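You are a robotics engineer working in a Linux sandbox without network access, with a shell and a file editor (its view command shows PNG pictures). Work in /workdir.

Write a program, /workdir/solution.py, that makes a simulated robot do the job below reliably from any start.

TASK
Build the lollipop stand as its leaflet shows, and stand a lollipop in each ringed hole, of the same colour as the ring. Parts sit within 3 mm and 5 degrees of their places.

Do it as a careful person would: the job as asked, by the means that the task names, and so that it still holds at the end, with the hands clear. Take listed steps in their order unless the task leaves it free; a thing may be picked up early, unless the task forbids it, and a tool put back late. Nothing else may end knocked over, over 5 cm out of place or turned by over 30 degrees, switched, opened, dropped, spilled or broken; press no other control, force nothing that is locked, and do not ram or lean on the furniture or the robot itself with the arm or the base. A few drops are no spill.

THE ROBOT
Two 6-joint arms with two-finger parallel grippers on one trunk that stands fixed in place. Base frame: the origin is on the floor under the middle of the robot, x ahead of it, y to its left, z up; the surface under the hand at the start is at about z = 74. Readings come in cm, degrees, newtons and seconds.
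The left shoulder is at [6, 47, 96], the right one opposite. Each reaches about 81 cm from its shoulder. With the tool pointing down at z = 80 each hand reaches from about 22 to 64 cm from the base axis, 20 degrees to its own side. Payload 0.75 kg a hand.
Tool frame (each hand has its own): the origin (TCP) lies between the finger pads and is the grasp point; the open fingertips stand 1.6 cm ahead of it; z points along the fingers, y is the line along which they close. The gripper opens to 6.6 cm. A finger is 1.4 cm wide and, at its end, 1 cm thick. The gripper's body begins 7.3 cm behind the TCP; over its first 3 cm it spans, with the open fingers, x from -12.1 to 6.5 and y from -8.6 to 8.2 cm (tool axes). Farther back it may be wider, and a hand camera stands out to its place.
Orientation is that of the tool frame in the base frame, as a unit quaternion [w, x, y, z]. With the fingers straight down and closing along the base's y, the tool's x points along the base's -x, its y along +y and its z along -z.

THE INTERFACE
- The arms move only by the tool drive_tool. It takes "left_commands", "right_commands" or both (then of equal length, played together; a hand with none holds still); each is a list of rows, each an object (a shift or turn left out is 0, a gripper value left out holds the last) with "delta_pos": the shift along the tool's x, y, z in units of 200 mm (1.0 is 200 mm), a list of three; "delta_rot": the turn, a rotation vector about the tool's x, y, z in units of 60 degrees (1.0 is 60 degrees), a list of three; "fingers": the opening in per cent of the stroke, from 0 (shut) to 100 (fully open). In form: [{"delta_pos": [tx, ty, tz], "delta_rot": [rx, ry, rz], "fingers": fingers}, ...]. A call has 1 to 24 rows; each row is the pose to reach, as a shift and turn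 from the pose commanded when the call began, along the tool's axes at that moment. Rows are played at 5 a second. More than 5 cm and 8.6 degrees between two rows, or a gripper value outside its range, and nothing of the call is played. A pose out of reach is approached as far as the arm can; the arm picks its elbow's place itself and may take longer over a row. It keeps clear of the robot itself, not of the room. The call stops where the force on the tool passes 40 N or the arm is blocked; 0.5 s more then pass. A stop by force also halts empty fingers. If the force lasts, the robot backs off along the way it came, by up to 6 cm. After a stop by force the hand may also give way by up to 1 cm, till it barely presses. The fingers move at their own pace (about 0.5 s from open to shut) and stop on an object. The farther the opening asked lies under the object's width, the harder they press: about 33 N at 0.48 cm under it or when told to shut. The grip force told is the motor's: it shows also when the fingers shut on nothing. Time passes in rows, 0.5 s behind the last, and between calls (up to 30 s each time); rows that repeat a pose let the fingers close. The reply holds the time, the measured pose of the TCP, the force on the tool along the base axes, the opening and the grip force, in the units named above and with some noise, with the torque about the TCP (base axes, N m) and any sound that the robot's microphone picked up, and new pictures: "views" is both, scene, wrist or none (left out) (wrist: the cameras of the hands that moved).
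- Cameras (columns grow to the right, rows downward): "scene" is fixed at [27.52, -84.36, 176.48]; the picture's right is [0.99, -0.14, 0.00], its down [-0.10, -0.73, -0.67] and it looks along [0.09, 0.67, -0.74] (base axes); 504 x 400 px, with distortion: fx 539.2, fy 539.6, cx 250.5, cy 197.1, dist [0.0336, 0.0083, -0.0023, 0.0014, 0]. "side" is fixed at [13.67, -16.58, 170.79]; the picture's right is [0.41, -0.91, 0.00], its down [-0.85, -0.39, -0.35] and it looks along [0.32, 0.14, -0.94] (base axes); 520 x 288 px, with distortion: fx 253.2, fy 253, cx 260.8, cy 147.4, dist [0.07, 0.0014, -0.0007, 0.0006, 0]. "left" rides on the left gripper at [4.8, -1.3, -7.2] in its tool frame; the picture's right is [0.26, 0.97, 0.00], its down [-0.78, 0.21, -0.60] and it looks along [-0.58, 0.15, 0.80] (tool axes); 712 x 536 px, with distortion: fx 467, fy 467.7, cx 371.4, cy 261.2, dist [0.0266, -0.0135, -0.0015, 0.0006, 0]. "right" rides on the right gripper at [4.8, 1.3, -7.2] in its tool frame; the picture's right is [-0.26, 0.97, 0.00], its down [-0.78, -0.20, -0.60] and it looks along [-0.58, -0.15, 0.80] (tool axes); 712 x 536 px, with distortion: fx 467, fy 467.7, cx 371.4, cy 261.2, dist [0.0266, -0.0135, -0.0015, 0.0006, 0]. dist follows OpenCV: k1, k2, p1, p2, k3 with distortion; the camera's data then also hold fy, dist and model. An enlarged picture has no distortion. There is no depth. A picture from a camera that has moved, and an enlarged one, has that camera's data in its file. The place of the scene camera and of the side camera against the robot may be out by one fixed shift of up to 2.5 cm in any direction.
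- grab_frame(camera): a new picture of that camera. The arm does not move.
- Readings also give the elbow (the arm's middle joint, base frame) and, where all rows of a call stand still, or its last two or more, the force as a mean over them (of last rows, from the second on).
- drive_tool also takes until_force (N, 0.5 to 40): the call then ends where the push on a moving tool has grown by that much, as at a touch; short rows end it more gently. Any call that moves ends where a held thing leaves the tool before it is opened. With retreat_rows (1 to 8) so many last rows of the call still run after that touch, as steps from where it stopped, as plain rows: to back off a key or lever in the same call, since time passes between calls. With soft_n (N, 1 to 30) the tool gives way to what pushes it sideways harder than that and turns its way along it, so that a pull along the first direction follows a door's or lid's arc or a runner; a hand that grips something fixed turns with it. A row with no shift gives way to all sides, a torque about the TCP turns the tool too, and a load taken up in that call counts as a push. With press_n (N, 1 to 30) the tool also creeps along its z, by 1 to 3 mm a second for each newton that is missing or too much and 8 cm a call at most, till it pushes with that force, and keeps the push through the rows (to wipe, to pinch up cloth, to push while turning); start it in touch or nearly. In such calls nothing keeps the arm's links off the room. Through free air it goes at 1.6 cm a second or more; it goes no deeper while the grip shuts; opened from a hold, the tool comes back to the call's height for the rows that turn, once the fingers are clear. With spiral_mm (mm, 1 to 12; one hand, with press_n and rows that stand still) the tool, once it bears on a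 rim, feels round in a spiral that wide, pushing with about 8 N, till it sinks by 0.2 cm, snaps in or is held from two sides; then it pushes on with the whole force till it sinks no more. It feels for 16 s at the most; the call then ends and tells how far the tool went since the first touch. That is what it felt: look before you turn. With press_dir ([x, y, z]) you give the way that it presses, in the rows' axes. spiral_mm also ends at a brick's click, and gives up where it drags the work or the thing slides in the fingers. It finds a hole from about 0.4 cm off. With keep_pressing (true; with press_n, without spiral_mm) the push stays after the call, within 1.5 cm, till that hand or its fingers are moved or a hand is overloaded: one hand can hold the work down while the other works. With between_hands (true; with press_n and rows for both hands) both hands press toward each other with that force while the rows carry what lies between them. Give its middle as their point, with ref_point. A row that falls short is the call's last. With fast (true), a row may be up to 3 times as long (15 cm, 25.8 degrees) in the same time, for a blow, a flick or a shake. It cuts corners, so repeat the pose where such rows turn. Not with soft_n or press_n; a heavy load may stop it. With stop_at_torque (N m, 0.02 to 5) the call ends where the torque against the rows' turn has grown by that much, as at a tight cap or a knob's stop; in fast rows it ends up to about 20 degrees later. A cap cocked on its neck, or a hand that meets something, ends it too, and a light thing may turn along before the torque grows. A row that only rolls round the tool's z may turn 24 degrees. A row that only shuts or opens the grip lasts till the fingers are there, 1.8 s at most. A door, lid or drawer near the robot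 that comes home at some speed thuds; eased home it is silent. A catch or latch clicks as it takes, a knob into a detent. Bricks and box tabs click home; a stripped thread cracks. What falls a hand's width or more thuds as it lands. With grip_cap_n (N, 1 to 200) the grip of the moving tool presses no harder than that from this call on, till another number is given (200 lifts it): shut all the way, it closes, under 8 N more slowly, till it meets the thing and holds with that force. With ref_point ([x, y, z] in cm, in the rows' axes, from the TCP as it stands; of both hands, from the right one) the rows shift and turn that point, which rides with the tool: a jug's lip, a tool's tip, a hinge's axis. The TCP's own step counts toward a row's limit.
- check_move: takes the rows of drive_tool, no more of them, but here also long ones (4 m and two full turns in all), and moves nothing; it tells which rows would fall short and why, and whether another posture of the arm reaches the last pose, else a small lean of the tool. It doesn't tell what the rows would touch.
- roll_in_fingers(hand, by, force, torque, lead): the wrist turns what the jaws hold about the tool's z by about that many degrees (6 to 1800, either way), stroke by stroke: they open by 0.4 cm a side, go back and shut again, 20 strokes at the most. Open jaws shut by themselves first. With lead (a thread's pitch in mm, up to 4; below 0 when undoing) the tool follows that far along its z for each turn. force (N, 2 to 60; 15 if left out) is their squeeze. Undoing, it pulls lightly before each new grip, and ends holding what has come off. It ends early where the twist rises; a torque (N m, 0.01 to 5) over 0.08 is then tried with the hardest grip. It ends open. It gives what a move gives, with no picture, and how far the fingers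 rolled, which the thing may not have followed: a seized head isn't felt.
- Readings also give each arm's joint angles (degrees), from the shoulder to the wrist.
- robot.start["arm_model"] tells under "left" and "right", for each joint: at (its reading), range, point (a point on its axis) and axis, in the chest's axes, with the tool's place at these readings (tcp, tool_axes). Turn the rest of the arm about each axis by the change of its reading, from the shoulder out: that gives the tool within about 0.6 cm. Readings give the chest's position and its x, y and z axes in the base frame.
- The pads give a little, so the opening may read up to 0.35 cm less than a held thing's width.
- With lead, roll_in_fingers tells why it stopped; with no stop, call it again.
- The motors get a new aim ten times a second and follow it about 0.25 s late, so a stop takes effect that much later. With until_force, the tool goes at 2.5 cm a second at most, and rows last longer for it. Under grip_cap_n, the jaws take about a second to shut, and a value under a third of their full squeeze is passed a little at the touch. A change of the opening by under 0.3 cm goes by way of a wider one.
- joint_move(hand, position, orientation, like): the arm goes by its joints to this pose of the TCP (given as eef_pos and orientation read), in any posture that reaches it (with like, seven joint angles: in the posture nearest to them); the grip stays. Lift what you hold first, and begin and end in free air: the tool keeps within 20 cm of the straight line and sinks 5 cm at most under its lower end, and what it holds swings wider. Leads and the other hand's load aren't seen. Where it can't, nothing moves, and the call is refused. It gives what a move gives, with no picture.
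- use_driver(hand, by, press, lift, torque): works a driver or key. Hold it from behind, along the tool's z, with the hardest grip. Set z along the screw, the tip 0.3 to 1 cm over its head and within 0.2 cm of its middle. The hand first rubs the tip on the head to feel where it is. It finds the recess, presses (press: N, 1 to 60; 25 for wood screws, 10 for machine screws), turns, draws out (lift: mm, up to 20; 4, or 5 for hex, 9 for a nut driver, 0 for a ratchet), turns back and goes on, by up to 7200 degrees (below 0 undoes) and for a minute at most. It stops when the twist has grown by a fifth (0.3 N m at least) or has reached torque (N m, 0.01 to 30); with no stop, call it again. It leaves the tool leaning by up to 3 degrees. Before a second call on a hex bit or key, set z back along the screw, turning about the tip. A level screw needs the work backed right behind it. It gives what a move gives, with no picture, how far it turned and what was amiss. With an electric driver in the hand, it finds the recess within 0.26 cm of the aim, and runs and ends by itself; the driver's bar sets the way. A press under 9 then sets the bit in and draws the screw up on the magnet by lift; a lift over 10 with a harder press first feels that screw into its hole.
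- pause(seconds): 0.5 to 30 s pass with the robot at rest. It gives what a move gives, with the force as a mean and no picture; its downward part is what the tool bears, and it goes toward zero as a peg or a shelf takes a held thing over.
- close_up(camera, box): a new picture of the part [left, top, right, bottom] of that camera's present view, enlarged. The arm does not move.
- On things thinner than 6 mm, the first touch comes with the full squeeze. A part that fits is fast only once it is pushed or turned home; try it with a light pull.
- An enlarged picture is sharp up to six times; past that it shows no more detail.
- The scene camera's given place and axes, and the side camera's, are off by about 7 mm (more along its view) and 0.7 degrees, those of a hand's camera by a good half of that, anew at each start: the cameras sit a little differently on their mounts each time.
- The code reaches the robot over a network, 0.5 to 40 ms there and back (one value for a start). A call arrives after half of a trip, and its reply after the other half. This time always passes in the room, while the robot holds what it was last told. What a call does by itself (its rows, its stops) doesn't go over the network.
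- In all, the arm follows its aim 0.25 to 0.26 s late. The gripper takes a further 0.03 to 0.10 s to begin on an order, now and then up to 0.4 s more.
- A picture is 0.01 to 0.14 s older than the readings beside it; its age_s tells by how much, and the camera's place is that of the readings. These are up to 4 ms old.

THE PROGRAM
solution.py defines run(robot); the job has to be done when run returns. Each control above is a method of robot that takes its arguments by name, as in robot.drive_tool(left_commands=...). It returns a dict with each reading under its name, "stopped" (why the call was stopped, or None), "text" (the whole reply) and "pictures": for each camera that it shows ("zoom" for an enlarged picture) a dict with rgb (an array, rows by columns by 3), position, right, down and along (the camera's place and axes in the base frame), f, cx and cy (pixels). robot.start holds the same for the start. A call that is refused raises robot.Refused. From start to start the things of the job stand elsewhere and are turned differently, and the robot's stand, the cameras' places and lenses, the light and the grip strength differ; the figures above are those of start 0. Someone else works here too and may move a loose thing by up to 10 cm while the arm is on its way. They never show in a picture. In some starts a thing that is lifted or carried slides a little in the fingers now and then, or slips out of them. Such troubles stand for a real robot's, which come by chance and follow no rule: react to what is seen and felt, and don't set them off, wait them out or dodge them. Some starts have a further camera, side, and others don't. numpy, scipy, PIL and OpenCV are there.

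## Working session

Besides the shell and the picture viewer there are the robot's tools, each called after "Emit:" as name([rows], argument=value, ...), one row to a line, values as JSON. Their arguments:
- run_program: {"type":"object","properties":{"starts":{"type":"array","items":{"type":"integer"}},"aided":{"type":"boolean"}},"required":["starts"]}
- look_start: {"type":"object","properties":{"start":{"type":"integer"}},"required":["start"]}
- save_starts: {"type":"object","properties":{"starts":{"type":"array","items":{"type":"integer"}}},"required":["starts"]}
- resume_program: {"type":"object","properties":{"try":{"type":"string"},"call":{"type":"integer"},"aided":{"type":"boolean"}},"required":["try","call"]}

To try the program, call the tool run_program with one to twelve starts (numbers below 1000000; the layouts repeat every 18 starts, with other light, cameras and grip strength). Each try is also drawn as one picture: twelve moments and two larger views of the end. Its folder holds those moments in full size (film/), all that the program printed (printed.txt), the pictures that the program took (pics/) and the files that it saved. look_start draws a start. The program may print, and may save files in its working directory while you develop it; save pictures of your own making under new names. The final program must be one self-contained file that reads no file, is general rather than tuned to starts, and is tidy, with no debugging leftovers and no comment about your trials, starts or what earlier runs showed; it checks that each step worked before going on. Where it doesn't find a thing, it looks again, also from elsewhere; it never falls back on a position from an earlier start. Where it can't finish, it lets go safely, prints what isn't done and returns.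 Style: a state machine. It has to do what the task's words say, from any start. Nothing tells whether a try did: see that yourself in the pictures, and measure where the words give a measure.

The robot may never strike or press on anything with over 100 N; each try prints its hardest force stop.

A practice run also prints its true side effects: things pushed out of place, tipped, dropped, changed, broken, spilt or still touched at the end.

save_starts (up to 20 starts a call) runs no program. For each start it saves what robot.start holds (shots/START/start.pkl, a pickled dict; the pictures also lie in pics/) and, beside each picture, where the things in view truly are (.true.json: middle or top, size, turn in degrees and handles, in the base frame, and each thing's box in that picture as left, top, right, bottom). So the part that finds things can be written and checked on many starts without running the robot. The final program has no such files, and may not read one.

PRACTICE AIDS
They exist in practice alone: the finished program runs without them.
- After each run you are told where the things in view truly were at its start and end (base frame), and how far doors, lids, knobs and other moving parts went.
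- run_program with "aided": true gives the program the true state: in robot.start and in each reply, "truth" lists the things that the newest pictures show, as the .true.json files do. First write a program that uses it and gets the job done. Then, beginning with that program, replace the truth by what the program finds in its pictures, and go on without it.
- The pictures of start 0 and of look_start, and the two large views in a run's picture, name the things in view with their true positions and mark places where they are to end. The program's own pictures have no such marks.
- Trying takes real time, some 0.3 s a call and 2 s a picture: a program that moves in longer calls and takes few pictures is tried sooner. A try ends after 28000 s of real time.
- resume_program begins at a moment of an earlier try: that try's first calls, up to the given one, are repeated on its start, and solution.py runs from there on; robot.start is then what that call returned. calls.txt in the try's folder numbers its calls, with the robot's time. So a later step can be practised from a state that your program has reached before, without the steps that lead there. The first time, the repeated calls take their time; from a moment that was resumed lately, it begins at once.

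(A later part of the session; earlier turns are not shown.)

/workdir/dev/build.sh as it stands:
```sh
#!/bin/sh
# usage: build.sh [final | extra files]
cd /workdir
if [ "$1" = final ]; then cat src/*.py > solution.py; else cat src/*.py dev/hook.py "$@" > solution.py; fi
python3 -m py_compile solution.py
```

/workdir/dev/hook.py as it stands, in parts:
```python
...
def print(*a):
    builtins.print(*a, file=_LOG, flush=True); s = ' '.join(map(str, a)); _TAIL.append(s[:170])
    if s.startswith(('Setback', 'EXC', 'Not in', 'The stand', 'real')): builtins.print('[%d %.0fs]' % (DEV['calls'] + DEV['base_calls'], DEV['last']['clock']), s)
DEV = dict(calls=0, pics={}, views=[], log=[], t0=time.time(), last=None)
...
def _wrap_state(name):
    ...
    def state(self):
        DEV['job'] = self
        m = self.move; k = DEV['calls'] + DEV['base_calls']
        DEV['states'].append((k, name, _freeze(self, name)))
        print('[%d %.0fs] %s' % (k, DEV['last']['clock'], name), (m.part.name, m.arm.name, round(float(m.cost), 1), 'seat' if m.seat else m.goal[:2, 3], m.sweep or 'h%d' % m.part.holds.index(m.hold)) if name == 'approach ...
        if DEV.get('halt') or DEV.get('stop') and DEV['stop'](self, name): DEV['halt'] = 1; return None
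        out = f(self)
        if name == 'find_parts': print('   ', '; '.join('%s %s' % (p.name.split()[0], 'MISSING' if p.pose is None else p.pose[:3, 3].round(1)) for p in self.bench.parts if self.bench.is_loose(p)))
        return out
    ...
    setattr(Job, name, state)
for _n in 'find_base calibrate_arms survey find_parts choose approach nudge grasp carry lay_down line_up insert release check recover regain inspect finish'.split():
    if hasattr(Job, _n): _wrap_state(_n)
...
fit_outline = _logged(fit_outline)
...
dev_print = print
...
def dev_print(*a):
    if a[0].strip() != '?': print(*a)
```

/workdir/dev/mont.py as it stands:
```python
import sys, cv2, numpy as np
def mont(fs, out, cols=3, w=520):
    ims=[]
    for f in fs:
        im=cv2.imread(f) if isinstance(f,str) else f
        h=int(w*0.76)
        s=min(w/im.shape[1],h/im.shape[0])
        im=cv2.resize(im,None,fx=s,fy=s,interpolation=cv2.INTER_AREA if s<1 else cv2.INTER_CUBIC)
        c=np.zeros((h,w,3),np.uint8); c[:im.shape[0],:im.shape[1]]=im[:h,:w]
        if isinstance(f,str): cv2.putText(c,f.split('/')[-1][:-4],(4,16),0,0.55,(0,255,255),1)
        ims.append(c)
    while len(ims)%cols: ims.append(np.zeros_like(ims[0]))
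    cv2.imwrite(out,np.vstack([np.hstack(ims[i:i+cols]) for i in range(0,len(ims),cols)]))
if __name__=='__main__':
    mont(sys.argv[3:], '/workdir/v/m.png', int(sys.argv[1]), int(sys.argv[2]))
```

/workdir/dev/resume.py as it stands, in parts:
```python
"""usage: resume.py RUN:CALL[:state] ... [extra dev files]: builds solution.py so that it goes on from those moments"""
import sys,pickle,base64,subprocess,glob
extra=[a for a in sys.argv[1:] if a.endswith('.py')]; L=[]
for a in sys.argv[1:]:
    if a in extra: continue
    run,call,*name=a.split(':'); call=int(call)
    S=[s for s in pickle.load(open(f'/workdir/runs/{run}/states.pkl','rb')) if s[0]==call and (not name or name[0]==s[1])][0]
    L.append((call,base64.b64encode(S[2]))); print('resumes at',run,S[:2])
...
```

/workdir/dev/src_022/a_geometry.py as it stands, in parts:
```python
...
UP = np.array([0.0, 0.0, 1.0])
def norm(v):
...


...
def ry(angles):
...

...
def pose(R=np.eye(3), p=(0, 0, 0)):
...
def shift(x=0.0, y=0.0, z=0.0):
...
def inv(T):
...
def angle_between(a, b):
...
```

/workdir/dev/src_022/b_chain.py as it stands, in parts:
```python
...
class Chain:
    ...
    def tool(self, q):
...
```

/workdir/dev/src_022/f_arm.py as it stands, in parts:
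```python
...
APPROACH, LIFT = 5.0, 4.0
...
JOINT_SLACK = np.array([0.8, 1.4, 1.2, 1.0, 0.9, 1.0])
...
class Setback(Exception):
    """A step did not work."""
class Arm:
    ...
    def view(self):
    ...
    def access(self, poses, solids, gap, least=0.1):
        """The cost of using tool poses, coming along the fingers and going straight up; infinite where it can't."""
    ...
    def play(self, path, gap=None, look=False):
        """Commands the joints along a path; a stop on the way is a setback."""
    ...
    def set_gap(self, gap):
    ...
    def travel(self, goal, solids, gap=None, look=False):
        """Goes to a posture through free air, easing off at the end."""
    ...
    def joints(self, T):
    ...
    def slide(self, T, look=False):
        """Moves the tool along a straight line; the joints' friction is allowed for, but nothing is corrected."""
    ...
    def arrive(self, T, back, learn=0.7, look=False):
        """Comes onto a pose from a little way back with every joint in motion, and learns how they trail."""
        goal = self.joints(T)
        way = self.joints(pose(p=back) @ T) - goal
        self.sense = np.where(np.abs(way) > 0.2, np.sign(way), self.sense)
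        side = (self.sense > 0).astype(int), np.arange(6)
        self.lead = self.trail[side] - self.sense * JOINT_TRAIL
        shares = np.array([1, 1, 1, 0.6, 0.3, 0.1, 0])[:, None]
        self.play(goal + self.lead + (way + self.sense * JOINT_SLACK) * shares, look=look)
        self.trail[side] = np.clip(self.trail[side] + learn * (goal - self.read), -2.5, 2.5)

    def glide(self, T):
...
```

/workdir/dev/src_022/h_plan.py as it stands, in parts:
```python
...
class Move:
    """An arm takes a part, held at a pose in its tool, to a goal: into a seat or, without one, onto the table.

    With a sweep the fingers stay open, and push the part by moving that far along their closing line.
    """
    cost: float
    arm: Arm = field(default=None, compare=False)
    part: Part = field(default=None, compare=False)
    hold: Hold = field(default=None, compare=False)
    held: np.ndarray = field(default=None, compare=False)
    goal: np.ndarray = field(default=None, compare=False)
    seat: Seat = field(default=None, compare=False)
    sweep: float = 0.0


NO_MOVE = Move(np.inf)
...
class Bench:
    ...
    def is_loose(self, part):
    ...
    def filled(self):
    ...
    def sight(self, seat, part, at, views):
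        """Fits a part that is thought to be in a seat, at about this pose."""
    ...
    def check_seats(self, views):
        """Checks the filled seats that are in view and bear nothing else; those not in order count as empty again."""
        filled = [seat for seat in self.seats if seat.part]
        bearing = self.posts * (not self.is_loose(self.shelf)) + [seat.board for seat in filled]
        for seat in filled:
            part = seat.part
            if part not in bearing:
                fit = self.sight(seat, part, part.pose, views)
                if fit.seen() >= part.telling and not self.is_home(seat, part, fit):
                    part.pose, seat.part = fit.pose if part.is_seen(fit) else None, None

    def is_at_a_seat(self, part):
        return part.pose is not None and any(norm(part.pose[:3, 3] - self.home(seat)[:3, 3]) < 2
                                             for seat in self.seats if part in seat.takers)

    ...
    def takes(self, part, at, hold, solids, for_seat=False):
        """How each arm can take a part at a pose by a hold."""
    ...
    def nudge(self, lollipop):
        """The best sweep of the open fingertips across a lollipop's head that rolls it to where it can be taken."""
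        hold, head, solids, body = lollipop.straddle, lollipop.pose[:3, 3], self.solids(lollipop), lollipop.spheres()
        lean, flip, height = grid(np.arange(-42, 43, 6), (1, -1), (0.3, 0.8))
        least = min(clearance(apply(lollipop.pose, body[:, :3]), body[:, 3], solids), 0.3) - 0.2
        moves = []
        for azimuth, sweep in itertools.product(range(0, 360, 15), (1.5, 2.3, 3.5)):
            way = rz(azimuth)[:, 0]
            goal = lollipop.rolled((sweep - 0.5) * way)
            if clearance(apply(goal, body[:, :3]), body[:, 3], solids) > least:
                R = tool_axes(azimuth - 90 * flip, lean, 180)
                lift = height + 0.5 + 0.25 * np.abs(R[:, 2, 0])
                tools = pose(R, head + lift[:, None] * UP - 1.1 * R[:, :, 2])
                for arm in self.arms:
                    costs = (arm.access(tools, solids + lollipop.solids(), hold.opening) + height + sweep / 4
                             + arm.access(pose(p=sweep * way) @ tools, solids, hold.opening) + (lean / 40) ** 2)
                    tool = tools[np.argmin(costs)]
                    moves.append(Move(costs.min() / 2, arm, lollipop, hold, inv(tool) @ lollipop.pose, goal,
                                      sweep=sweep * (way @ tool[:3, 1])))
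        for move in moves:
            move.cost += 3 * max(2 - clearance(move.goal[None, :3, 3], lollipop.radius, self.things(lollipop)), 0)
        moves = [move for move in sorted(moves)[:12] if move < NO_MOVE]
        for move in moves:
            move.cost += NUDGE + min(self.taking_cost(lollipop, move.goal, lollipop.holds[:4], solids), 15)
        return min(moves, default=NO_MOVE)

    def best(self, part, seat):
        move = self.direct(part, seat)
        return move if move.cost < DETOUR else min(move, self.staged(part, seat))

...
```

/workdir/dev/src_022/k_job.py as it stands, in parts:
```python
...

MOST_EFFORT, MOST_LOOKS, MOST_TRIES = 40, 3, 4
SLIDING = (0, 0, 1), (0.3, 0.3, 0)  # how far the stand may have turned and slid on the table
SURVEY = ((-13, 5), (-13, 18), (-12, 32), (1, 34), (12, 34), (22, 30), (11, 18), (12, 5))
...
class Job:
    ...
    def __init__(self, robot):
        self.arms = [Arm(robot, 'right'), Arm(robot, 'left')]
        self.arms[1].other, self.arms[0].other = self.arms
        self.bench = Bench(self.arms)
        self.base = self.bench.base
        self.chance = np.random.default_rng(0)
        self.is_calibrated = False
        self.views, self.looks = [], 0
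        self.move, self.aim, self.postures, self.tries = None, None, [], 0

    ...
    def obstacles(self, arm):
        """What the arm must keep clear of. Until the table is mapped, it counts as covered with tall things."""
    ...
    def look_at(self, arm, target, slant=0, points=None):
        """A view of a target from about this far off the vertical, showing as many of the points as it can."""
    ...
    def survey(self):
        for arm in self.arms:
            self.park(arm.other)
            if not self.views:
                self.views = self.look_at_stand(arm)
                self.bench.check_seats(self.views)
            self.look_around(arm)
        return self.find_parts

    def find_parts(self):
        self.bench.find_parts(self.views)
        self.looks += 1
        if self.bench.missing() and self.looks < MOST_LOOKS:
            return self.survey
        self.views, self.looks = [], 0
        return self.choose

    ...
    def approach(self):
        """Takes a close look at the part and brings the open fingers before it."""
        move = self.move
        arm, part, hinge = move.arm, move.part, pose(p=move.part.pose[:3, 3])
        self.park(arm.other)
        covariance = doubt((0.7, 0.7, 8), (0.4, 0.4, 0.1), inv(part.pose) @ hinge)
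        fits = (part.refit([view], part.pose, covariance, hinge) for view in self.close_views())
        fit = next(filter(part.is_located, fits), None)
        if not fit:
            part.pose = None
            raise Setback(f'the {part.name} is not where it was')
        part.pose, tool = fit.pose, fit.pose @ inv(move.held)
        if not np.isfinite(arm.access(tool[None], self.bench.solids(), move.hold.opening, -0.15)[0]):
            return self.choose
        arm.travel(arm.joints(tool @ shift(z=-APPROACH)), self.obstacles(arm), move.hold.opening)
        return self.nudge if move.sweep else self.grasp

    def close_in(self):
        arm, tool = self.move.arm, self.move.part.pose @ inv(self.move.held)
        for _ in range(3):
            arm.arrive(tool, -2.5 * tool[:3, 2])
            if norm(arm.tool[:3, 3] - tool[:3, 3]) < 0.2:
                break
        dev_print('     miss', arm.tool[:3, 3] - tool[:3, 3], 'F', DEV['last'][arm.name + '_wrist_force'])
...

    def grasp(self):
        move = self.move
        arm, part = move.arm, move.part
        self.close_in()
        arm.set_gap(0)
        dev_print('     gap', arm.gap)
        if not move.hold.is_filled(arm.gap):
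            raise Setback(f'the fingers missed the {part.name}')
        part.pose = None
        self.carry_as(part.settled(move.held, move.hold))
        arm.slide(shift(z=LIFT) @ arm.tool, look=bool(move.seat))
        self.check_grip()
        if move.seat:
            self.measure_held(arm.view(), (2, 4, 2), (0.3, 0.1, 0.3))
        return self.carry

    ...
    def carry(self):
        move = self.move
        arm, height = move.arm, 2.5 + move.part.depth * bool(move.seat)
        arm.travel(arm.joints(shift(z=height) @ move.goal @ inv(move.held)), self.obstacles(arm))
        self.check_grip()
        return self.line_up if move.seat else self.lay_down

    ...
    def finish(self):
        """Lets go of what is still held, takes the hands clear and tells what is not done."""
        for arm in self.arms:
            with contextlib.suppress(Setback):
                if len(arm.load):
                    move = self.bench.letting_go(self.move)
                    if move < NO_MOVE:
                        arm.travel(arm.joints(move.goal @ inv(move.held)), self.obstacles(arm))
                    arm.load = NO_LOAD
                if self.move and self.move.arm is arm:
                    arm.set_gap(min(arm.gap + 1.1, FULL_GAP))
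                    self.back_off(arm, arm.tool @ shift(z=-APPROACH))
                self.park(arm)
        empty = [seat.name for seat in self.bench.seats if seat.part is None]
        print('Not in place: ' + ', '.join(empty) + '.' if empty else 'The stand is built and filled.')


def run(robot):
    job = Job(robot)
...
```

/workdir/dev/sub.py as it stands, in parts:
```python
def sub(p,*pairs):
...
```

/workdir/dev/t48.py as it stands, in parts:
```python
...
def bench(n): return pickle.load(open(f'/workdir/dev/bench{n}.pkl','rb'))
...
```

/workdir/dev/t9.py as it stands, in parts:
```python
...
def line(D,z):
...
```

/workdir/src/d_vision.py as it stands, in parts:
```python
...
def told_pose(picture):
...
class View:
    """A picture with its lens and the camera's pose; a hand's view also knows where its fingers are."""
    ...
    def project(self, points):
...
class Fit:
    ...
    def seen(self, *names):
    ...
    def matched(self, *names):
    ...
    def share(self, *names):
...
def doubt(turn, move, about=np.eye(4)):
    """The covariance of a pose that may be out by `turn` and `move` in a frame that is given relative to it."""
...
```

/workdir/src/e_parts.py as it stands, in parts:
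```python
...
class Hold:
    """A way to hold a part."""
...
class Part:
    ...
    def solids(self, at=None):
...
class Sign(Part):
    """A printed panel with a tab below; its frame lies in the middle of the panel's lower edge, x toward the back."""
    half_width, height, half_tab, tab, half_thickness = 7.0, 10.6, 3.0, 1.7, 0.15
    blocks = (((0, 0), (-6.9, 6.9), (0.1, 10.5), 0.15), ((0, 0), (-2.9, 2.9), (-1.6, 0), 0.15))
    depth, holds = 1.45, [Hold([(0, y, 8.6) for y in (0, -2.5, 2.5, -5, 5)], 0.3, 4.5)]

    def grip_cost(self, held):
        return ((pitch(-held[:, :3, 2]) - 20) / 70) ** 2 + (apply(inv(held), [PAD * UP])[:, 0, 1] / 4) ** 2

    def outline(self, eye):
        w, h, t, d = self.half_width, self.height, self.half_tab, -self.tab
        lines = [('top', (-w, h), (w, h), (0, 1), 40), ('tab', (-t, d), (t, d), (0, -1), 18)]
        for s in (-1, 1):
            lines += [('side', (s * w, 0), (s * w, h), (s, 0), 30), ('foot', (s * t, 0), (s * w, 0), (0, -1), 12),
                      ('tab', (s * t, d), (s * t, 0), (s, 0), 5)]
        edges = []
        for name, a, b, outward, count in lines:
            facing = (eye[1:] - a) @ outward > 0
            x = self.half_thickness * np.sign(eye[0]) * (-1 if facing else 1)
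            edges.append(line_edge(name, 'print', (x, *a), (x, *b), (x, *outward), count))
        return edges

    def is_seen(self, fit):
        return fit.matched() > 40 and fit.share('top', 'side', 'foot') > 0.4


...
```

```bash
cd /workdir; cat > dev/fix3.py <<'E'

def dev_fix(job):
    try: job.close_in()
    except Setback as e: print('Setback', e)
    r = job.arms[0].robot
    r.grab_frame(camera='right')
    p = r.grab_frame(camera='scene')
    print(p.get('truth'))
    v = View(p['pictures']['scene'], told_pose(p['pictures']['scene']))
    u, w = v.project(job.arms[0].tool[:3, 3] + 4 * UP)
    r.close_up(camera='scene', box=[int(u - 60), int(w - 50), int(u + 60), int(w + 50)])
    left = job.arms[1]
    job.look_at(left, job.arms[0].tool[:3, 3] + 3 * UP, 45)
    DEV['halt'] = 1
E
python3 dev/resume.py 022_start56:112:grasp dev/fix3.py
```

```text
resumes at 022_start56 (112, 'grasp')
```

Emit:
resume_program(try="022_start56", call=112, aided=true)

```text
start 56: the program ran to its end; ended at 327 s after 7 calls; force stops 0; side effects: none; picture: runs/024_start56/film.png
truly, at the start (base frame, cm): stand post middle [48.7, -29.6, 79.5], turned -94.0 degrees; stand post middle [48.1, -36.5, 79.5], turned -94.0 degrees; stand shelf middle [34.3, -15.3, 74.9], turned 89.0 degrees; lollipop sign middle [57.6, -33.8, 80.7], turned -94.0 degrees; purple lollipop middle [28.7, 18.9, 74.7], turned 70.0 degrees; blue lollipop middle [46.6, 23.1, 74.9], turned -115.0 degrees; pink lollipop middle [60.7, 13.5, 74.9], turned 175.0 degrees; red lollipop middle [65.6, 23.5, 74.9], turned 12.0 degrees; yellow lollipop middle [33.5, 24.5, 74.9], turned 87.0 degrees; green lollipop middle [59.5, -2.8, 74.9], turned -148.0 degrees; orange lollipop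 middle [30.8, 5.9, 74.9], turned 178.0 degrees; stand base middle [46.8, -8.5, 75.3], turned -90.0 degrees; brown lollipop middle [43.4, 9.7, 78.8], turned -129.0 degrees; lollipop holder middle [46.8, 13.0, 75.0], turned -90.0 degrees; parts holder middle [52.9, -33.4, 75.0], turned -94.0 degrees; folded orange t-shirt middle [47.0, 39.5, 77.1], turned -89.0 degrees
truly, at the end (base frame, cm): stand post middle [50.3, -17.1, 80.1], turned 111.0 degrees; stand post middle [47.5, -3.8, 77.6], turned -36.0 degrees; stand shelf middle [34.3, -15.3, 74.9], turned 89.0 degrees; lollipop sign middle [57.6, -33.8, 80.7], turned -93.0 degrees; purple lollipop middle [28.7, 18.9, 74.7], turned 70.0 degrees; blue lollipop middle [46.6, 23.1, 74.9], turned -115.0 degrees; pink lollipop middle [32.8, -2.7, 74.9], turned 143.0 degrees; red lollipop middle [65.6, 23.5, 74.9], turned 12.0 degrees; yellow lollipop middle [33.5, 24.5, 74.9], turned 87.0 degrees; green lollipop middle [57.4, 26.6, 74.9], turned -50.0 degrees; orange lollipop middle [30.8, 5.9, 74.9], turned 178.0 degrees; stand base middle [46.8, -8.5, 75.3], turned -90.0 degrees; brown lollipop middle [43.4, 9.7, 78.8], turned -129.0 degrees; parts holder middle [52.7, -33.5, 75.0], turned -93.0 degrees; lollipop holder middle [46.8, 13.0, 75.0], turned -90.0 degrees; green toffee middle [38.5, -47.5, 75.2], turned -89.0 degrees
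filled 2
[119 327s] real 236 s, cpu 3 s
```

```bash
cd /workdir; cut -c1-1500 runs/024_start56/log.txt; tail -8 runs/024_start56/calls.txt | cut -c1-150; ls -t runs/024_start56/pics/*.png | head -8; ls runs/024_start56/film; cd dev; python3 - <<'E'
from devlib import *
fs=sorted(glob.glob('/workdir/runs/024_start56/pics/*.png'),key=lambda f:int(os.path.basename(f).split('_')[0]))[-6:]
print(fs); os.path.exists('/workdir/v/m.png') and os.remove('/workdir/v/m.png')
mont([cv2.imread(f) for f in fs],'/workdir/v/m.png',3,640)
E
```

```text
     miss [0.03 0.07 0.1 ] F [1.0, 1.3, 2.3]
[{'name': 'stand post', 'centre': [50.3, -17.1, 80.1], 'size': [2.0, 2.0, 10.0], 'yaw': 111.0, 'tilt': 0, 'foot_top_z': [75.1, 85.1]}, {'name': 'stand post', 'centre': [47.5, -3.8, 77.6], 'size': [2.0, 2.0, 10.0], 'yaw': -36.0, 'tilt': 90, 'foot_top_z': [76.4, 78.8]}, {'name': 'stand shelf', 'centre': [34.3, -15.3, 74.9], 'size': [20.4, 4.8, 1.8], 'yaw': 89.0, 'tilt': 0, 'foot_top_z': [74.0, 75.8]}, {'name': 'lollipop sign', 'centre': [57.6, -33.8, 80.7], 'size': [14.0, 0.3, 12.3], 'yaw': -93.0, 'tilt': 4, 'foot_top_z': [74.6, 86.9]}, {'name': 'purple lollipop', 'centre': [28.7, 18.9, 74.7], 'size': [2.7, 2.6, 8.8], 'yaw': 70.0, 'tilt': 77, 'foot_top_z': [72.4, 76.9]}, {'name': 'blue lollipop', 'centre': [46.6, 23.1, 74.9], 'size': [2.7, 2.6, 8.8], 'yaw': -115.0, 'tilt': 81, 'foot_top_z': [72.9, 76.8]}, {'name': 'pink lollipop', 'centre': [32.8, -2.7, 74.9], 'size': [2.7, 2.6, 8.8], 'yaw': 143.0, 'tilt': 81, 'foot_top_z': [72.4, 77.4]}, {'name': 'red lollipop', 'centre': [65.6, 23.5, 74.9], 'size': [2.7, 2.6, 8.8], 'yaw': 12.0, 'tilt': 81, 'foot_top_z': [72.9, 76.8]}, {'name': 'yellow lollipop', 'centre': [33.5, 24.5, 74.9], 'size': [2.7, 2.6, 8.8], 'yaw': 87.0, 'tilt': 81, 'foot_top_z': [72.9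, 76.8]}, {'name': 'green lollipop', 'centre': [57.4, 26.6, 74.9], 'size': [2.7, 2.6, 8.8], 'yaw': -50.0, 'tilt': 81, 'foot_top_z': [72.9, 76.8]}, {'name': 'orange lollipop', 'centre': [30.8, 5.9, 74.9], 'size': [2.7, 2.6, 8.8], 'yaw': 178.0, 'tilt': 81, 'foot_top_z': [72.9, 76.8]}, {'na
[119 327s] grasp 
[119 327s] finish 
real 236 s, cpu 3 s
112 319.7 s drive_tool
113 319.7 s grab_frame
114 319.8 s grab_frame
115 322.3 s drive_tool
116 322.3 s grab_frame
117 322.3 s grab_frame
118 322.4 s close_up
119 326.6 s drive_tool
runs/024_start56/pics/143_right.png
runs/024_start56/pics/144_left.png
runs/024_start56/pics/146_right.png
runs/024_start56/pics/147_scene.png
runs/024_start56/pics/148_zoom.png
runs/024_start56/pics/149_left.png
00_0s.png
01_24s.png
02_42s.png
03_57s.png
04_76s.png
05_97s.png
06_148s.png
07_184s.png
08_221s.png
09_249s.png
10_292s.png
11_327s.png
['/workdir/runs/024_start56/pics/143_right.png', '/workdir/runs/024_start56/pics/144_left.png', '/workdir/runs/024_start56/pics/146_right.png', '/workdir/runs/024_start56/pics/147_scene.png', '/workdir/runs/024_start56/pics/148_zoom.png', '/workdir/runs/024_start56/pics/149_left.png']
```

View /workdir/v/m.png

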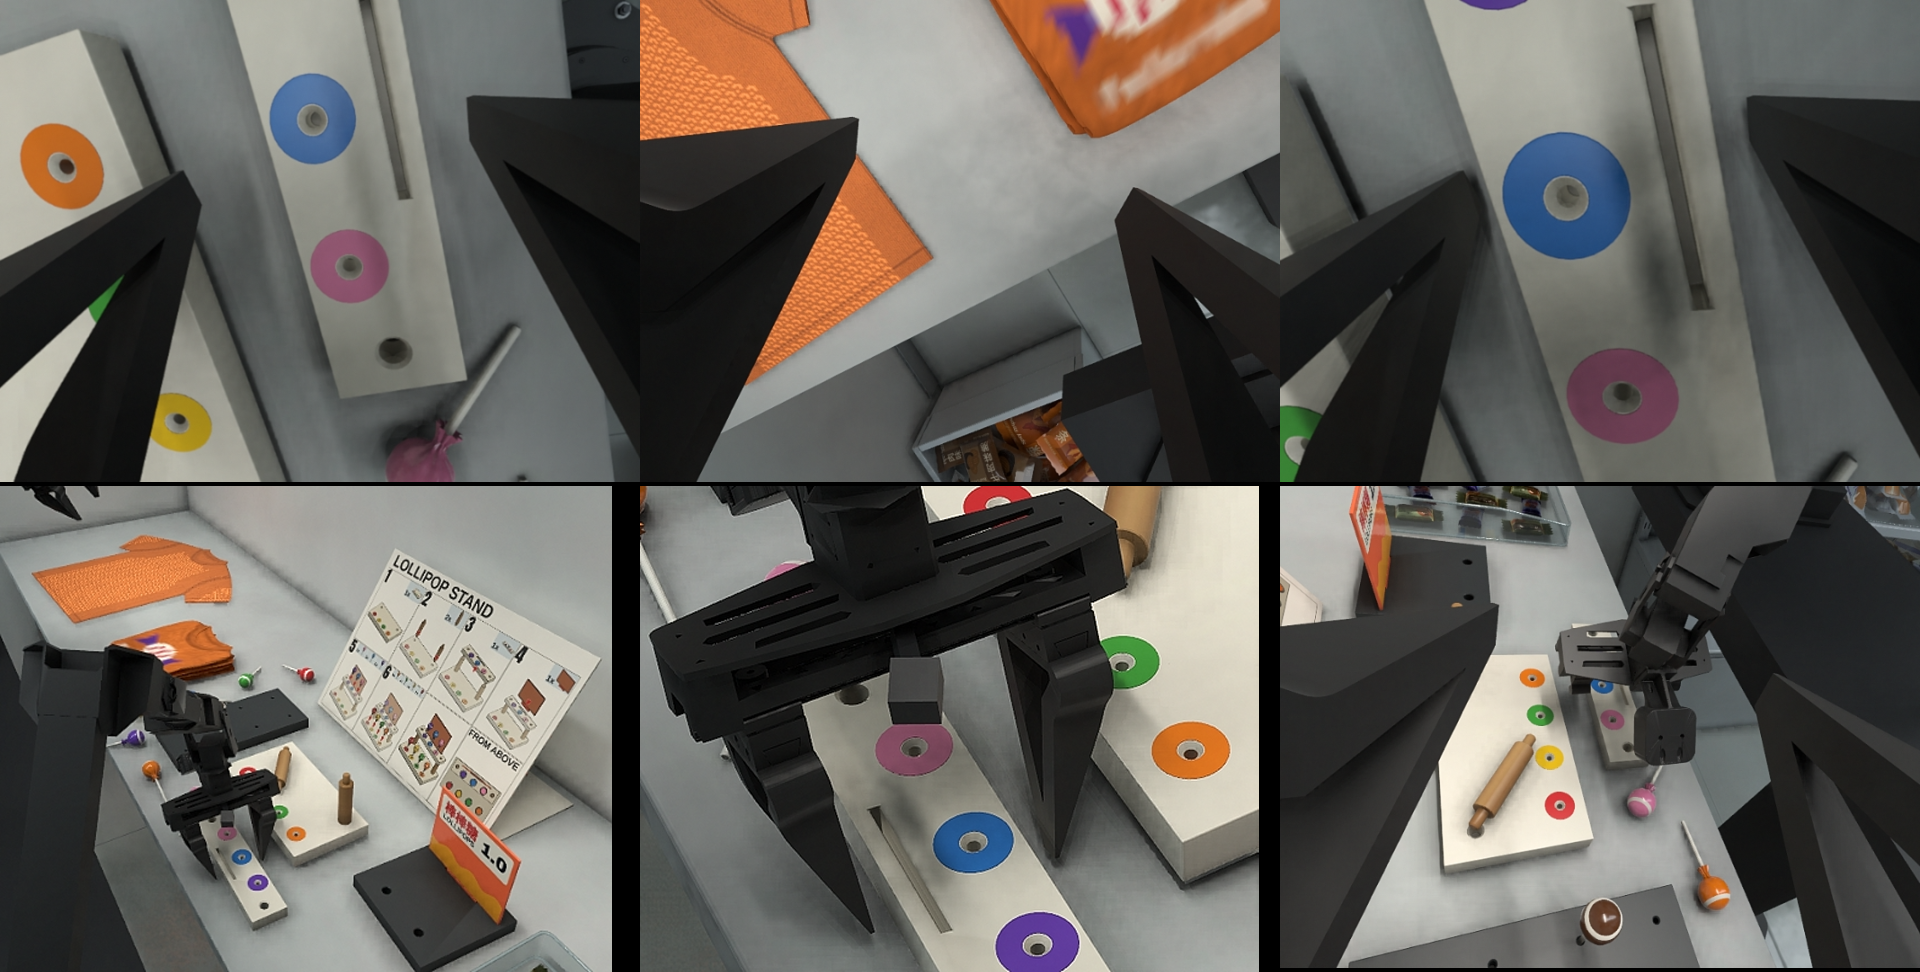

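```bash
cd /workdir/dev; grep -h "miss" ../runs/022_*/log.txt | wc -l; python3 - <<'E'
from sub import sub
sub('src/f_arm.py',('''        shares = np.array([1, 1, 1, 0.6, 0.3, 0.1, 0])[:, None]
        self.play(goal + self.lead + (way + self.sense * JOINT_SLACK) * shares, look=look)
        self.trail[side] = np.clip(self.trail[side] + learn * (goal - self.read), -2.5, 2.5)
''','''        shares = np.array([(1, 1), (1, 1), (1, 1), (0.9, 0.5), (0.6, 0.2), (0.3, 0.07), (0.1, 0.02), (0, 0)])
        self.play(goal + self.lead + shares @ [way, self.sense * JOINT_SLACK], look=look)
        if norm(self.tool[:3, 3] - T[:3, 3]) > 1.2:
            raise Setback(f'something holds up the {self.name} hand')
        self.trail[side] = np.clip(self.trail[side] + learn * np.clip(goal - self.read, -0.7, 0.7), -1.5, 1.5)
'''))
sub('src/e_parts.py',('''    depth, holds = 1.45, [Hold([(0, y, 8.6) for y in (0, -2.5, 2.5, -5, 5)], 0.3, 4.5)]
''','''    depth, drop, pushes = 1.45, 0.2, ((0, 0), (1, 1), (3, 1.5))
    holds = [Hold([(0, y, 8.6) for y in (0, -2.5, 2.5, -5, 5)], 0.3, 4.5)]
    straddle = Hold([(0, y, 10.0) for y in (0, -2.5, 2.5)], 0.3, 4.0)
'''))
sub('src/h_plan.py',('''    With a sweep the fingers stay open, and push the part by moving that far along their closing line.
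    """''','''    Instead it may nudge the part, by sweeping the open fingers along their closing line, or straighten it.
    """'''),('''    sweep: float = 0.0
''','''    action: str = field(default='grasp', compare=False)
    sweep: float = field(default=0.0, compare=False)
'''),('''                                      sweep=sweep * (way @ tool[:3, 1])))''','''                                      action='nudge', sweep=sweep * (way @ tool[:3, 1])))'''),
('''    def is_at_a_seat(self, part):''','''    def lean(self, views):
        """By how many degrees the sign leans backward in its slot."""
        seat = self.steps[2][0]
        fit = self.sight(seat, self.sign, self.home(seat), views)
        return 90 - angle_between(fit.pose[:3, 2], self.shelf.pose[:3, 0])

    def is_at_a_seat(self, part):'''),
('''    def best(self, part, seat):''','''    def straightening(self, lean):
        """The best move that stands the leaning sign upright."""
        sign, home = self.sign, self.home(self.steps[2][0])
        pivot = shift(z=Sign.depth / 2 - Sign.tab)
        leaning = pivot @ pose(ry(lean)) @ inv(pivot)
        sign.pose = home @ leaning
        return min((Move(take.costs.min(), take.arm, sign, take.hold, take.helds[np.argmin(take.costs)] @ leaning,
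                         home, action='straighten')
                    for take in self.takes(sign, home, sign.straddle, self.solids(sign), True)), default=NO_MOVE)

    def best(self, part, seat):'''),
('''                fit = self.sight(seat, part, part.pose, views)
                if fit.seen()''','''                part.pose = self.home(seat)
                fit = self.sight(seat, part, part.pose, views)
                if fit.seen()'''))
sub('src/k_job.py',('''        if not fit:
            part.pose = None
            raise Setback(f'the {part.name} is not where it was')
        part.pose, tool = fit.pose, fit.pose @ inv(move.held)
        if not np.isfinite(arm.access(tool[None], self.bench.solids(), move.hold.opening, -0.15)[0]):
            return self.choose
        arm.travel(arm.joints(tool @ shift(z=-APPROACH)), self.obstacles(arm), move.hold.opening)
        return self.nudge if move.sweep else self.grasp
''','''        if fit:
            part.pose, tool = fit.pose, fit.pose @ inv(move.held)
            if not np.isfinite(arm.access(tool[None], self.bench.solids(), move.hold.opening, -0.15)[0]):
                return self.choose
            arm.travel(arm.joints(tool @ shift(z=-APPROACH)), self.obstacles(arm), move.hold.opening, look=True)
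            last = fit_outline(part.outline, [arm.view()], part.pose, doubt(1, 0.15), (12, 8, 5, 4))
            if last.matched() > 0.5 * fit.share() * last.seen() - 6:
                return getattr(self, move.action)
        if self.bench.is_loose(part):
            part.pose = None
        raise Setback(f'the {part.name} is not where it was')
'''),
('''    def grasp(self):''','''    def straighten(self):
        """Shuts the fingers loosely about the top of the sign, which then stands by itself."""
        move = self.move
        self.close_in()
        for gap in (1.0, move.hold.width + 0.12, move.hold.opening):
            move.arm.set_gap(gap)
            dev_print('     gap', move.arm.gap)
        move.part.pose = move.goal
        move.arm.slide(move.arm.tool @ shift(z=-APPROACH))
        return self.choose

    def grasp(self):'''),
('''        arm, height = move.arm, 2.5 + move.part.depth * bool(move.seat)
        arm.travel(arm.joints(shift(z=height) @ move.goal @ inv(move.held)), self.obstacles(arm))
''','''        arm, tool = move.arm, shift(z=2.5 + move.part.depth * bool(move.seat)) @ move.goal @ inv(move.held)
        if move.seat and isinstance(move.part, Lollipop):
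            tool = shift(z=-1) @ tool @ shift(z=-2)
        arm.travel(arm.joints(tool), self.obstacles(arm))
'''),
('''        self.bench.check_seats(self.views)
        return self.survey if self.bench.filled() < len(self.bench.seats) else None
''','''        self.bench.check_seats(self.views)
        if self.bench.filled() < len(self.bench.seats):
            return self.survey
        self.leans.append(self.bench.lean(self.views))
        dev_print('     lean', self.leans)
        if abs(self.leans[-1]) < MOST_LEAN or len(self.leans) > MOST_TRIES:
            return None
        move = self.bench.straightening(self.leans[-1] + 0.5 * np.sum(np.sign(self.leans[1:])))
        self.move = move if move < NO_MOVE else None
        return self.move and self.approach
'''),
('''        self.views, self.looks = [], 0
        self.move, self.aim''','''        self.views, self.looks, self.leans = [], 0, []
        self.move, self.aim'''),
('''MOST_EFFORT, MOST_LOOKS, MOST_TRIES = 40, 3, 4
''','''MOST_EFFORT, MOST_LOOKS, MOST_TRIES, MOST_LEAN = 40, 3, 4, 2.0
'''),
('''        print('Not in place: ' + ', '.join(empty) + '.' if empty else 'The stand is built and filled.')
''','''        print('Not in place: ' + ', '.join(empty) + '.' if empty else 'The stand is built and filled.')
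        if self.leans and abs(self.leans[-1]) >= MOST_LEAN:
            print(f'The sign still leans by {abs(self.leans[-1]):.0f} degrees.')
'''))
sub('dev/hook.py',("grasp carry lay_down","straighten grasp carry lay_down"),("m.sweep or 'h%d' % m.part.holds.index(m.hold))","m.action + str(round(m.sweep, 1)) if m.action != 'grasp' else 'h%d' % m.part.holds.index(m.hold))"))
E
cat > stop2.py <<'E'

def _stop(job, name):
    DEV['rec'] = DEV.get('rec', 0) + (name == 'recover')
    return DEV['rec'] >= 4
DEV['stop'] = _stop
E
cd ..; dev/build.sh dev/stop2.py; cat dev/t48.py | head -40; cat src/a_geometry.py | sed -n 1,132p | grep -n "^def \|^[A-Z]"
```

```text
76
from t23 import *
def bench(n): return pickle.load(open(f'/workdir/dev/bench{n}.pkl','rb'))
if __name__=='__main__':
  for n in map(int,sys.argv[1:]):
    b=bench(n); print('==',n,b.base.pose[:2,3].round(),end=' '); t0=time.time(); dry(b,len(sys.argv)<3); print('      %.0fs'%(time.time()-t0),flush=True)
3:Lengths are in cm, angles in degrees, and a pose is a 4 x 4 matrix.
20:UP = np.array([0.0, 0.0, 1.0])
23:def norm(v):
27:def unit(v):
32:def rot(vector):
37:def rotvec(R):
41:def about_axis(axis, angles):
53:def rx(angles):
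57:def ry(angles):
61:def rz(angles):
65:def pose(R=np.eye(3), p=(0, 0, 0)):
71:def shift(x=0.0, y=0.0, z=0.0):
75:def inv(T):
80:def apply(T, points):
86:def from_twist(x):
90:def to_twist(T):
94:def angle_between(a, b):
98:def wrap(angle):
102:def heading(v):
107:def turn_onto(a, b):
115:def levelled(T):
120:def blend(A, B, t):
125:def grid(*ranges):
130:def tool_axes(azimuth, lean, roll=0.0):
```

Emit:
run_program(starts=[90,92,94,96,97,99])

```text
start 90: the program ran to its end; ended at 878 s after 339 calls; force stops 0; side effects: none; picture: runs/025_start90/film.png
truly, at the start (base frame, cm): stand post middle [49.1, -21.3, 79.5], turned -83.0 degrees; stand post middle [49.9, -28.3, 79.5], turned -83.0 degrees; stand shelf middle [37.3, -27.2, 74.9], turned -76.0 degrees; lollipop sign middle [58.7, -23.7, 80.7], turned -83.0 degrees; purple lollipop middle [50.0, 28.0, 74.9], turned -96.0 degrees; blue lollipop middle [36.4, 24.6, 74.9], turned -91.0 degrees; pink lollipop middle [66.7, 29.2, 74.9], turned -139.0 degrees; red lollipop middle [37.8, 27.6, 74.9], turned 121.0 degrees; yellow lollipop middle [66.1, 21.8, 74.9], turned -108.0 degrees; green lollipop middle [54.9, 34.6, 74.9], turned -76.0 degrees; orange lollipop middle [31.9, 11.4, 74.9], turned 176.0 degrees; brown lollipop middle [43.4, 14.7, 78.8], turned -129.0 degrees; lollipop holder middle [46.8, 18.0, 75.0], turned -90.0 degrees; stand base middle [46.8, -3.5, 75.3], turned -90.0 degrees; folded orange t-shirt middle [47.0, 44.5, 77.1], turned -89.0 degrees; folded orange t-shirt middle [47.3, 44.9, 75.0], turned -91.0 degrees
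truly, at the end (base frame, cm): stand post middle [50.3, 5.1, 80.1], turned 40.0 degrees; stand post middle [50.3, -12.1, 80.1], turned -22.0 degrees; stand shelf middle [50.3, -3.4, 84.5], turned -90.0 degrees; lollipop sign middle [51.8, -3.4, 90.1], turned -90.0 degrees; purple lollipop middle [49.7, 1.8, 88.4], turned 87.0 degrees; blue lollipop middle [49.6, -3.1, 88.4], turned 78.0 degrees; pink lollipop middle [49.8, -8.4, 88.4], turned 69.0 degrees; red lollipop middle [43.1, 3.9, 79.2], turned 100.0 degrees; yellow lollipop middle [43.2, -1.1, 79.2], turned -20.0 degrees; green lollipop middle [43.2, -6.2, 79.2], turned -42.0 degrees; orange lollipop middle [43.3, -11.0, 79.2], turned 47.0 degrees; green toffee middle [37.2, -52.9, 75.2], turned 77.0 degrees; purple toffee middle [37.1, -47.8, 75.2], turned 172.0 degrees; folded orange t-shirt middle [47.0, 44.6, 77.1], turned -89.0 degrees; green toffee middle [38.6, -57.9, 75.2], turned -106.0 degrees; green toffee middle [44.6, -48.6, 75.2], turned -96.0 degrees
[252 654s] Setback: the yellow lollipop has slipped out of the fingers.
[339 878s] The stand is built and filled.
filled 11
[339 878s] real 961 s, cpu 119 s

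start 92: the program ran to its end; ended at 865 s after 334 calls; force stops 0; side effects: none; picture: runs/025_start92/film.png
truly, at the start (base frame, cm): stand post middle [48.7, -29.6, 79.5], turned -94.0 degrees; stand post middle [48.1, -36.5, 79.5], turned -94.0 degrees; stand shelf middle [34.3, -15.3, 74.9], turned 89.0 degrees; lollipop sign middle [57.6, -33.8, 80.7], turned -94.0 degrees; purple lollipop middle [28.7, 18.9, 74.7], turned 70.0 degrees; blue lollipop middle [46.6, 23.1, 74.9], turned -115.0 degrees; pink lollipop middle [60.7, 13.5, 74.9], turned 175.0 degrees; red lollipop middle [65.6, 23.5, 74.9], turned 12.0 degrees; yellow lollipop middle [33.5, 24.5, 74.9], turned 87.0 degrees; green lollipop middle [59.5, -2.8, 74.9], turned -148.0 degrees; orange lollipop middle [30.8, 5.9, 74.9], turned 178.0 degrees; brown lollipop middle [43.4, 9.7, 78.8], turned -129.0 degrees; stand base middle [46.8, -8.5, 75.3], turned -90.0 degrees; lollipop holder middle [46.8, 13.0, 75.0], turned -90.0 degrees; folded orange t-shirt middle [47.0, 39.5, 77.1], turned -89.0 degrees; folded orange t-shirt middle [47.3, 39.9, 75.0], turned -91.0 degrees
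truly, at the end (base frame, cm): stand post middle [50.3, -17.1, 80.1], turned 3.0 degrees; stand post middle [50.3, 0.1, 80.1], turned -13.0 degrees; stand shelf middle [50.3, -8.5, 84.5], turned -90.0 degrees; lollipop sign middle [51.5, -8.4, 90.1], turned -90.0 degrees; purple lollipop middle [49.2, -3.4, 88.4], turned 78.0 degrees; blue lollipop middle [49.2, -8.5, 88.4], turned 74.0 degrees; pink lollipop middle [49.5, -13.9, 88.4], turned 129.0 degrees; red lollipop middle [42.9, -1.2, 79.2], turned 98.0 degrees; yellow lollipop middle [43.3, -6.2, 79.2], turned 70.0 degrees; green lollipop middle [43.2, -11.1, 79.2], turned 81.0 degrees; orange lollipop middle [43.0, -15.9, 79.2], turned 51.0 degrees; purple toffee middle [37.0, -53.0, 75.2], turned 172.0 degrees; green toffee middle [38.5, -47.5, 75.2], turned -89.0 degrees; green toffee middle [37.1, -58.1, 75.2], turned 77.0 degrees; folded orange t-shirt middle [47.0, 39.5, 77.1], turned -89.0 degrees; green toffee middle [44.5, -53.7, 75.2], turned -96.0 degrees
[334 865s] The stand is built and filled.
filled 11
[334 865s] real 948 s, cpu 110 s

start 94: the program ran to its end; ended at 979 s after 379 calls; force stops 0; side effects: none; picture: runs/025_start94/film.png
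truly, at the start (base frame, cm): stand post middle [36.5, -21.8, 79.5], turned -114.0 degrees; stand post middle [33.6, -28.2, 79.5], turned -114.0 degrees; stand shelf middle [28.8, -5.0, 74.9], turned -99.0 degrees; lollipop sign middle [43.5, -28.8, 80.7], turned -114.0 degrees; purple lollipop middle [56.8, 26.6, 74.9], turned 39.0 degrees; blue lollipop middle [34.9, 27.2, 74.9], turned -75.0 degrees; pink lollipop middle [44.2, 10.7, 76.0], turned 150.0 degrees; red lollipop middle [48.9, 27.3, 74.9], turned -122.0 degrees; yellow lollipop middle [32.0, 21.4, 78.8], turned -99.0 degrees; green lollipop middle [53.4, -12.6, 74.9], turned 30.0 degrees; orange lollipop middle [54.5, 9.0, 74.9], turned -40.0 degrees; brown lollipop middle [38.4, 14.7, 78.8], turned -129.0 degrees; stand base middle [41.8, -3.5, 75.3], turned -90.0 degrees; parts holder middle [39.2, -26.8, 75.0], turned -114.0 degrees; lollipop holder middle [41.8, 18.0, 75.0], turned -90.0 degrees; folded orange t-shirt middle [42.0, 44.5, 77.1], turned -89.0 degrees
truly, at the end (base frame, cm): stand post middle [45.3, 5.1, 80.1], turned -32.0 degrees; stand post middle [45.3, -12.1, 80.1], turned 87.0 degrees; stand shelf middle [45.3, -3.5, 84.5], turned -90.0 degrees; lollipop sign middle [47.1, -3.4, 90.1], turned -90.0 degrees; purple lollipop middle [44.1, 1.5, 88.4], turned 88.0 degrees; blue lollipop middle [44.2, -3.3, 88.4], turned 93.0 degrees; pink lollipop middle [44.7, -8.8, 88.4], turned 114.0 degrees; red lollipop middle [38.0, 4.2, 79.2], turned 52.0 degrees; yellow lollipop middle [38.1, -1.0, 79.2], turned 160.0 degrees; green lollipop middle [38.2, -6.0, 79.2], turned 63.0 degrees; orange lollipop middle [38.2, -11.0, 79.2], turned 50.0 degrees; folded orange t-shirt middle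 [42.0, 44.5, 77.1], turned -89.0 degrees; green toffee middle [39.5, -48.7, 75.2], turned -96.0 degrees; purple toffee middle [32.0, -48.0, 75.2], turned 172.0 degrees; purple toffee middle [41.4, -44.0, 75.2], turned -11.0 degrees; low sweet bin middle [40.8, -56.0, 76.5], turned -90.0 degrees
[294 744s] Setback: the red lollipop is not in its seat.
[379 979s] The stand is built and filled.
filled 11
[379 979s] real 1043 s, cpu 120 s

start 96: the program ran to its end; ended at 968 s after 374 calls; force stops 0; side effects: none; picture: runs/025_start96/film.png
truly, at the start (base frame, cm): stand post middle [37.5, -21.8, 79.5], turned -68.0 degrees; stand post middle [40.1, -28.3, 79.5], turned -68.0 degrees; stand shelf middle [36.1, 2.7, 74.9], turned -94.0 degrees; lollipop sign middle [47.4, -21.6, 80.7], turned -68.0 degrees; purple lollipop middle [55.0, 32.7, 74.9], turned 165.0 degrees; blue lollipop middle [36.2, 34.6, 74.9], turned -96.0 degrees; pink lollipop middle [60.1, 14.7, 75.3], turned -57.0 degrees; red lollipop middle [57.9, 0.8, 74.9], turned 97.0 degrees; yellow lollipop middle [46.3, 33.2, 74.9], turned 58.0 degrees; green lollipop middle [65.7, 31.7, 74.9], turned -125.0 degrees; orange lollipop middle [30.6, 28.1, 74.9], turned -32.0 degrees; stand base middle [46.8, 1.5, 75.3], turned -90.0 degrees; folded orange t-shirt middle [47.0, 49.5, 77.1], turned -89.0 degrees; brown lollipop middle [43.4, 19.7, 78.8], turned -129.0 degrees; folded orange t-shirt middle [47.3, 49.9, 75.0], turned -91.0 degrees; lollipop holder middle [46.8, 23.0, 75.0], turned -90.0 degrees
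truly, at the end (base frame, cm): stand post middle [50.3, -7.1, 80.1], turned -53.0 degrees; stand post middle [50.3, 10.1, 80.1], turned -114.0 degrees; stand shelf middle [50.3, 1.6, 84.5], turned -90.0 degrees; lollipop sign middle [52.0, 1.6, 90.1], turned -90.0 degrees; purple lollipop middle [49.5, 6.6, 88.4], turned 143.0 degrees; blue lollipop middle [49.5, 1.9, 88.4], turned 87.0 degrees; pink lollipop middle [49.1, -3.4, 88.4], turned 82.0 degrees; red lollipop middle [42.9, 9.0, 79.2], turned 132.0 degrees; yellow lollipop middle [43.2, 3.8, 79.2], turned 82.0 degrees; green lollipop middle [43.3, -0.9, 79.2], turned 51.0 degrees; orange lollipop middle [43.2, -5.9, 79.2], turned 75.0 degrees; green toffee middle [37.1, -48.1, 75.2], turned 77.0 degrees; green toffee middle [38.5, -53.1, 75.2], turned -106.0 degrees; folded orange t-shirt middle [47.0, 49.5, 77.1], turned -89.0 degrees; purple toffee middle [36.5, -57.7, 75.2], turned 168.0 degrees; purple toffee middle [37.0, -43.0, 75.2], turned 172.0 degrees
[63 183s] Setback: the post has slipped out of the fingers.
[374 968s] The stand is built and filled.
filled 11
[374 968s] real 1059 s, cpu 133 s

start 97: the program ran to its end; ended at 758 s after 294 calls; force stops 0; side effects: none; picture: runs/025_start97/film.png
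truly, at the start (base frame, cm): stand post middle [48.4, -19.7, 79.5], turned -95.0 degrees; stand post middle [47.8, -26.7, 79.5], turned -95.0 degrees; stand shelf middle [33.9, -14.3, 74.9], turned 107.0 degrees; lollipop sign middle [57.3, -24.0, 80.7], turned -95.0 degrees; purple lollipop middle [67.3, 34.2, 74.9], turned 94.0 degrees; blue lollipop middle [32.8, 33.9, 74.9], turned -38.0 degrees; pink lollipop middle [33.8, 9.8, 74.9], turned -63.0 degrees; red lollipop middle [32.6, 22.4, 74.9], turned -152.0 degrees; yellow lollipop middle [43.3, 34.2, 74.9], turned 94.0 degrees; green lollipop middle [59.5, -8.5, 74.9], turned -142.0 degrees; orange lollipop middle [60.8, 32.6, 74.9], turned -70.0 degrees; brown lollipop middle [43.4, 19.7, 78.8], turned -129.0 degrees; green toffee middle [37.3, -64.0, 75.2], turned 99.0 degrees; purple toffee middle [36.5, -57.7, 75.2], turned 168.0 degrees; purple toffee middle [45.3, -62.7, 75.2], turned -83.0 degrees; green toffee middle [45.6, -57.4, 75.2], turned -87.0 degrees
truly, at the end (base frame, cm): stand post middle [50.3, -7.1, 80.1], turned -46.0 degrees; stand post middle [50.3, 10.1, 80.1], turned -113.0 degrees; stand shelf middle [50.3, 1.5, 84.5], turned -90.0 degrees; lollipop sign middle [52.0, 1.6, 90.1], turned -90.0 degrees; purple lollipop middle [49.4, 6.7, 88.4], turned -164.0 degrees; blue lollipop middle [49.2, 1.4, 88.4], turned 89.0 degrees; pink lollipop middle [49.2, -3.6, 88.4], turned 78.0 degrees; red lollipop middle [43.3, 8.9, 79.2], turned 73.0 degrees; yellow lollipop middle [43.3, 3.9, 79.2], turned 88.0 degrees; green lollipop middle [43.2, -0.8, 79.2], turned 98.0 degrees; orange lollipop middle [43.0, -5.8, 79.2], turned 47.0 degrees; folded orange t-shirt middle [47.0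, 49.5, 77.1], turned -89.0 degrees; green toffee middle [37.1, -48.1, 75.2], turned 77.0 degrees; green toffee middle [38.5, -53.1, 75.2], turned -106.0 degrees; purple toffee middle [36.5, -57.7, 75.2], turned 168.0 degrees; purple toffee middle [37.0, -43.0, 75.2], turned 172.0 degrees
[294 758s] The stand is built and filled.
filled 11
[294 758s] real 835 s, cpu 100 s

start 99: the program ran to its end; ended at 1054 s after 400 calls; force stops 1, the hardest at 40 N; side effects: none; picture: runs/025_start99/film.png
truly, at the start (base frame, cm): stand post middle [30.0, -20.0, 79.5], turned -99.0 degrees; stand post middle [28.9, -26.9, 79.5], turned -99.0 degrees; stand shelf middle [30.4, -3.3, 74.9], turned -93.0 degrees; lollipop sign middle [38.6, -24.9, 80.7], turned -99.0 degrees; purple lollipop middle [55.2, 16.6, 74.9], turned 169.0 degrees; blue lollipop middle [30.9, 15.8, 74.9], turned 88.0 degrees; pink lollipop middle [53.6, 6.5, 74.9], turned -20.0 degrees; red lollipop middle [53.2, -3.2, 74.9], turned -130.0 degrees; yellow lollipop middle [59.4, 33.1, 74.9], turned 67.0 degrees; green lollipop middle [51.2, 10.2, 74.9], turned 154.0 degrees; orange lollipop middle [39.5, 36.4, 74.9], turned -91.0 degrees; brown lollipop middle [38.4, 19.7, 78.8], turned -129.0 degrees; stand base middle [41.8, 1.5, 75.3], turned -90.0 degrees; lollipop holder middle [41.8, 23.0, 75.0], turned -90.0 degrees; folded orange t-shirt middle [42.0, 49.5, 77.1], turned -89.0 degrees; folded orange t-shirt middle [42.3, 49.9, 75.0], turned -91.0 degrees
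truly, at the end (base frame, cm): stand post middle [45.3, 10.1, 80.1], turned 12.0 degrees; stand post middle [45.3, -7.1, 80.1], turned 81.0 degrees; stand shelf middle [45.3, 1.5, 84.5], turned -90.0 degrees; lollipop sign middle [46.6, 1.5, 90.1], turned -90.0 degrees; purple lollipop middle [44.4, 6.8, 88.4], turned 126.0 degrees; blue lollipop middle [44.3, 1.8, 88.4], turned 51.0 degrees; pink lollipop middle [44.4, -3.3, 88.4], turned 86.0 degrees; red lollipop middle [38.3, 9.1, 79.2], turned 58.0 degrees; yellow lollipop middle [38.3, 3.9, 79.2], turned 17.0 degrees; green lollipop middle [38.3, -1.1, 79.2], turned 51.0 degrees; orange lollipop middle [38.0, -5.8, 79.2], turned -89.0 degrees; folded orange t-shirt middle [42.0, 49.5, 77.1], turned -89.0 degrees; green toffee middle [33.5, -53.1, 75.2], turned -106.0 degrees; purple toffee middle [39.9, -48.9, 75.2], turned 134.0 degrees; folded orange t-shirt middle [42.3, 49.9, 75.0], turned -91.0 degrees; green toffee middle [41.8, -53.8, 75.2], turned 93.0 degrees
[68 207s] Setback: the left arm stopped (stopped in row 1 (left hand): the force on the tool passed its limit at 40 N (the readings are from after the stop); the commanded pose is now the measured one).
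[258 680s] Setback: the orange lollipop is not in its seat.
[400 1054s] The stand is built and filled.
filled 11
[400 1054s] real 1130 s, cpu 154 s
```

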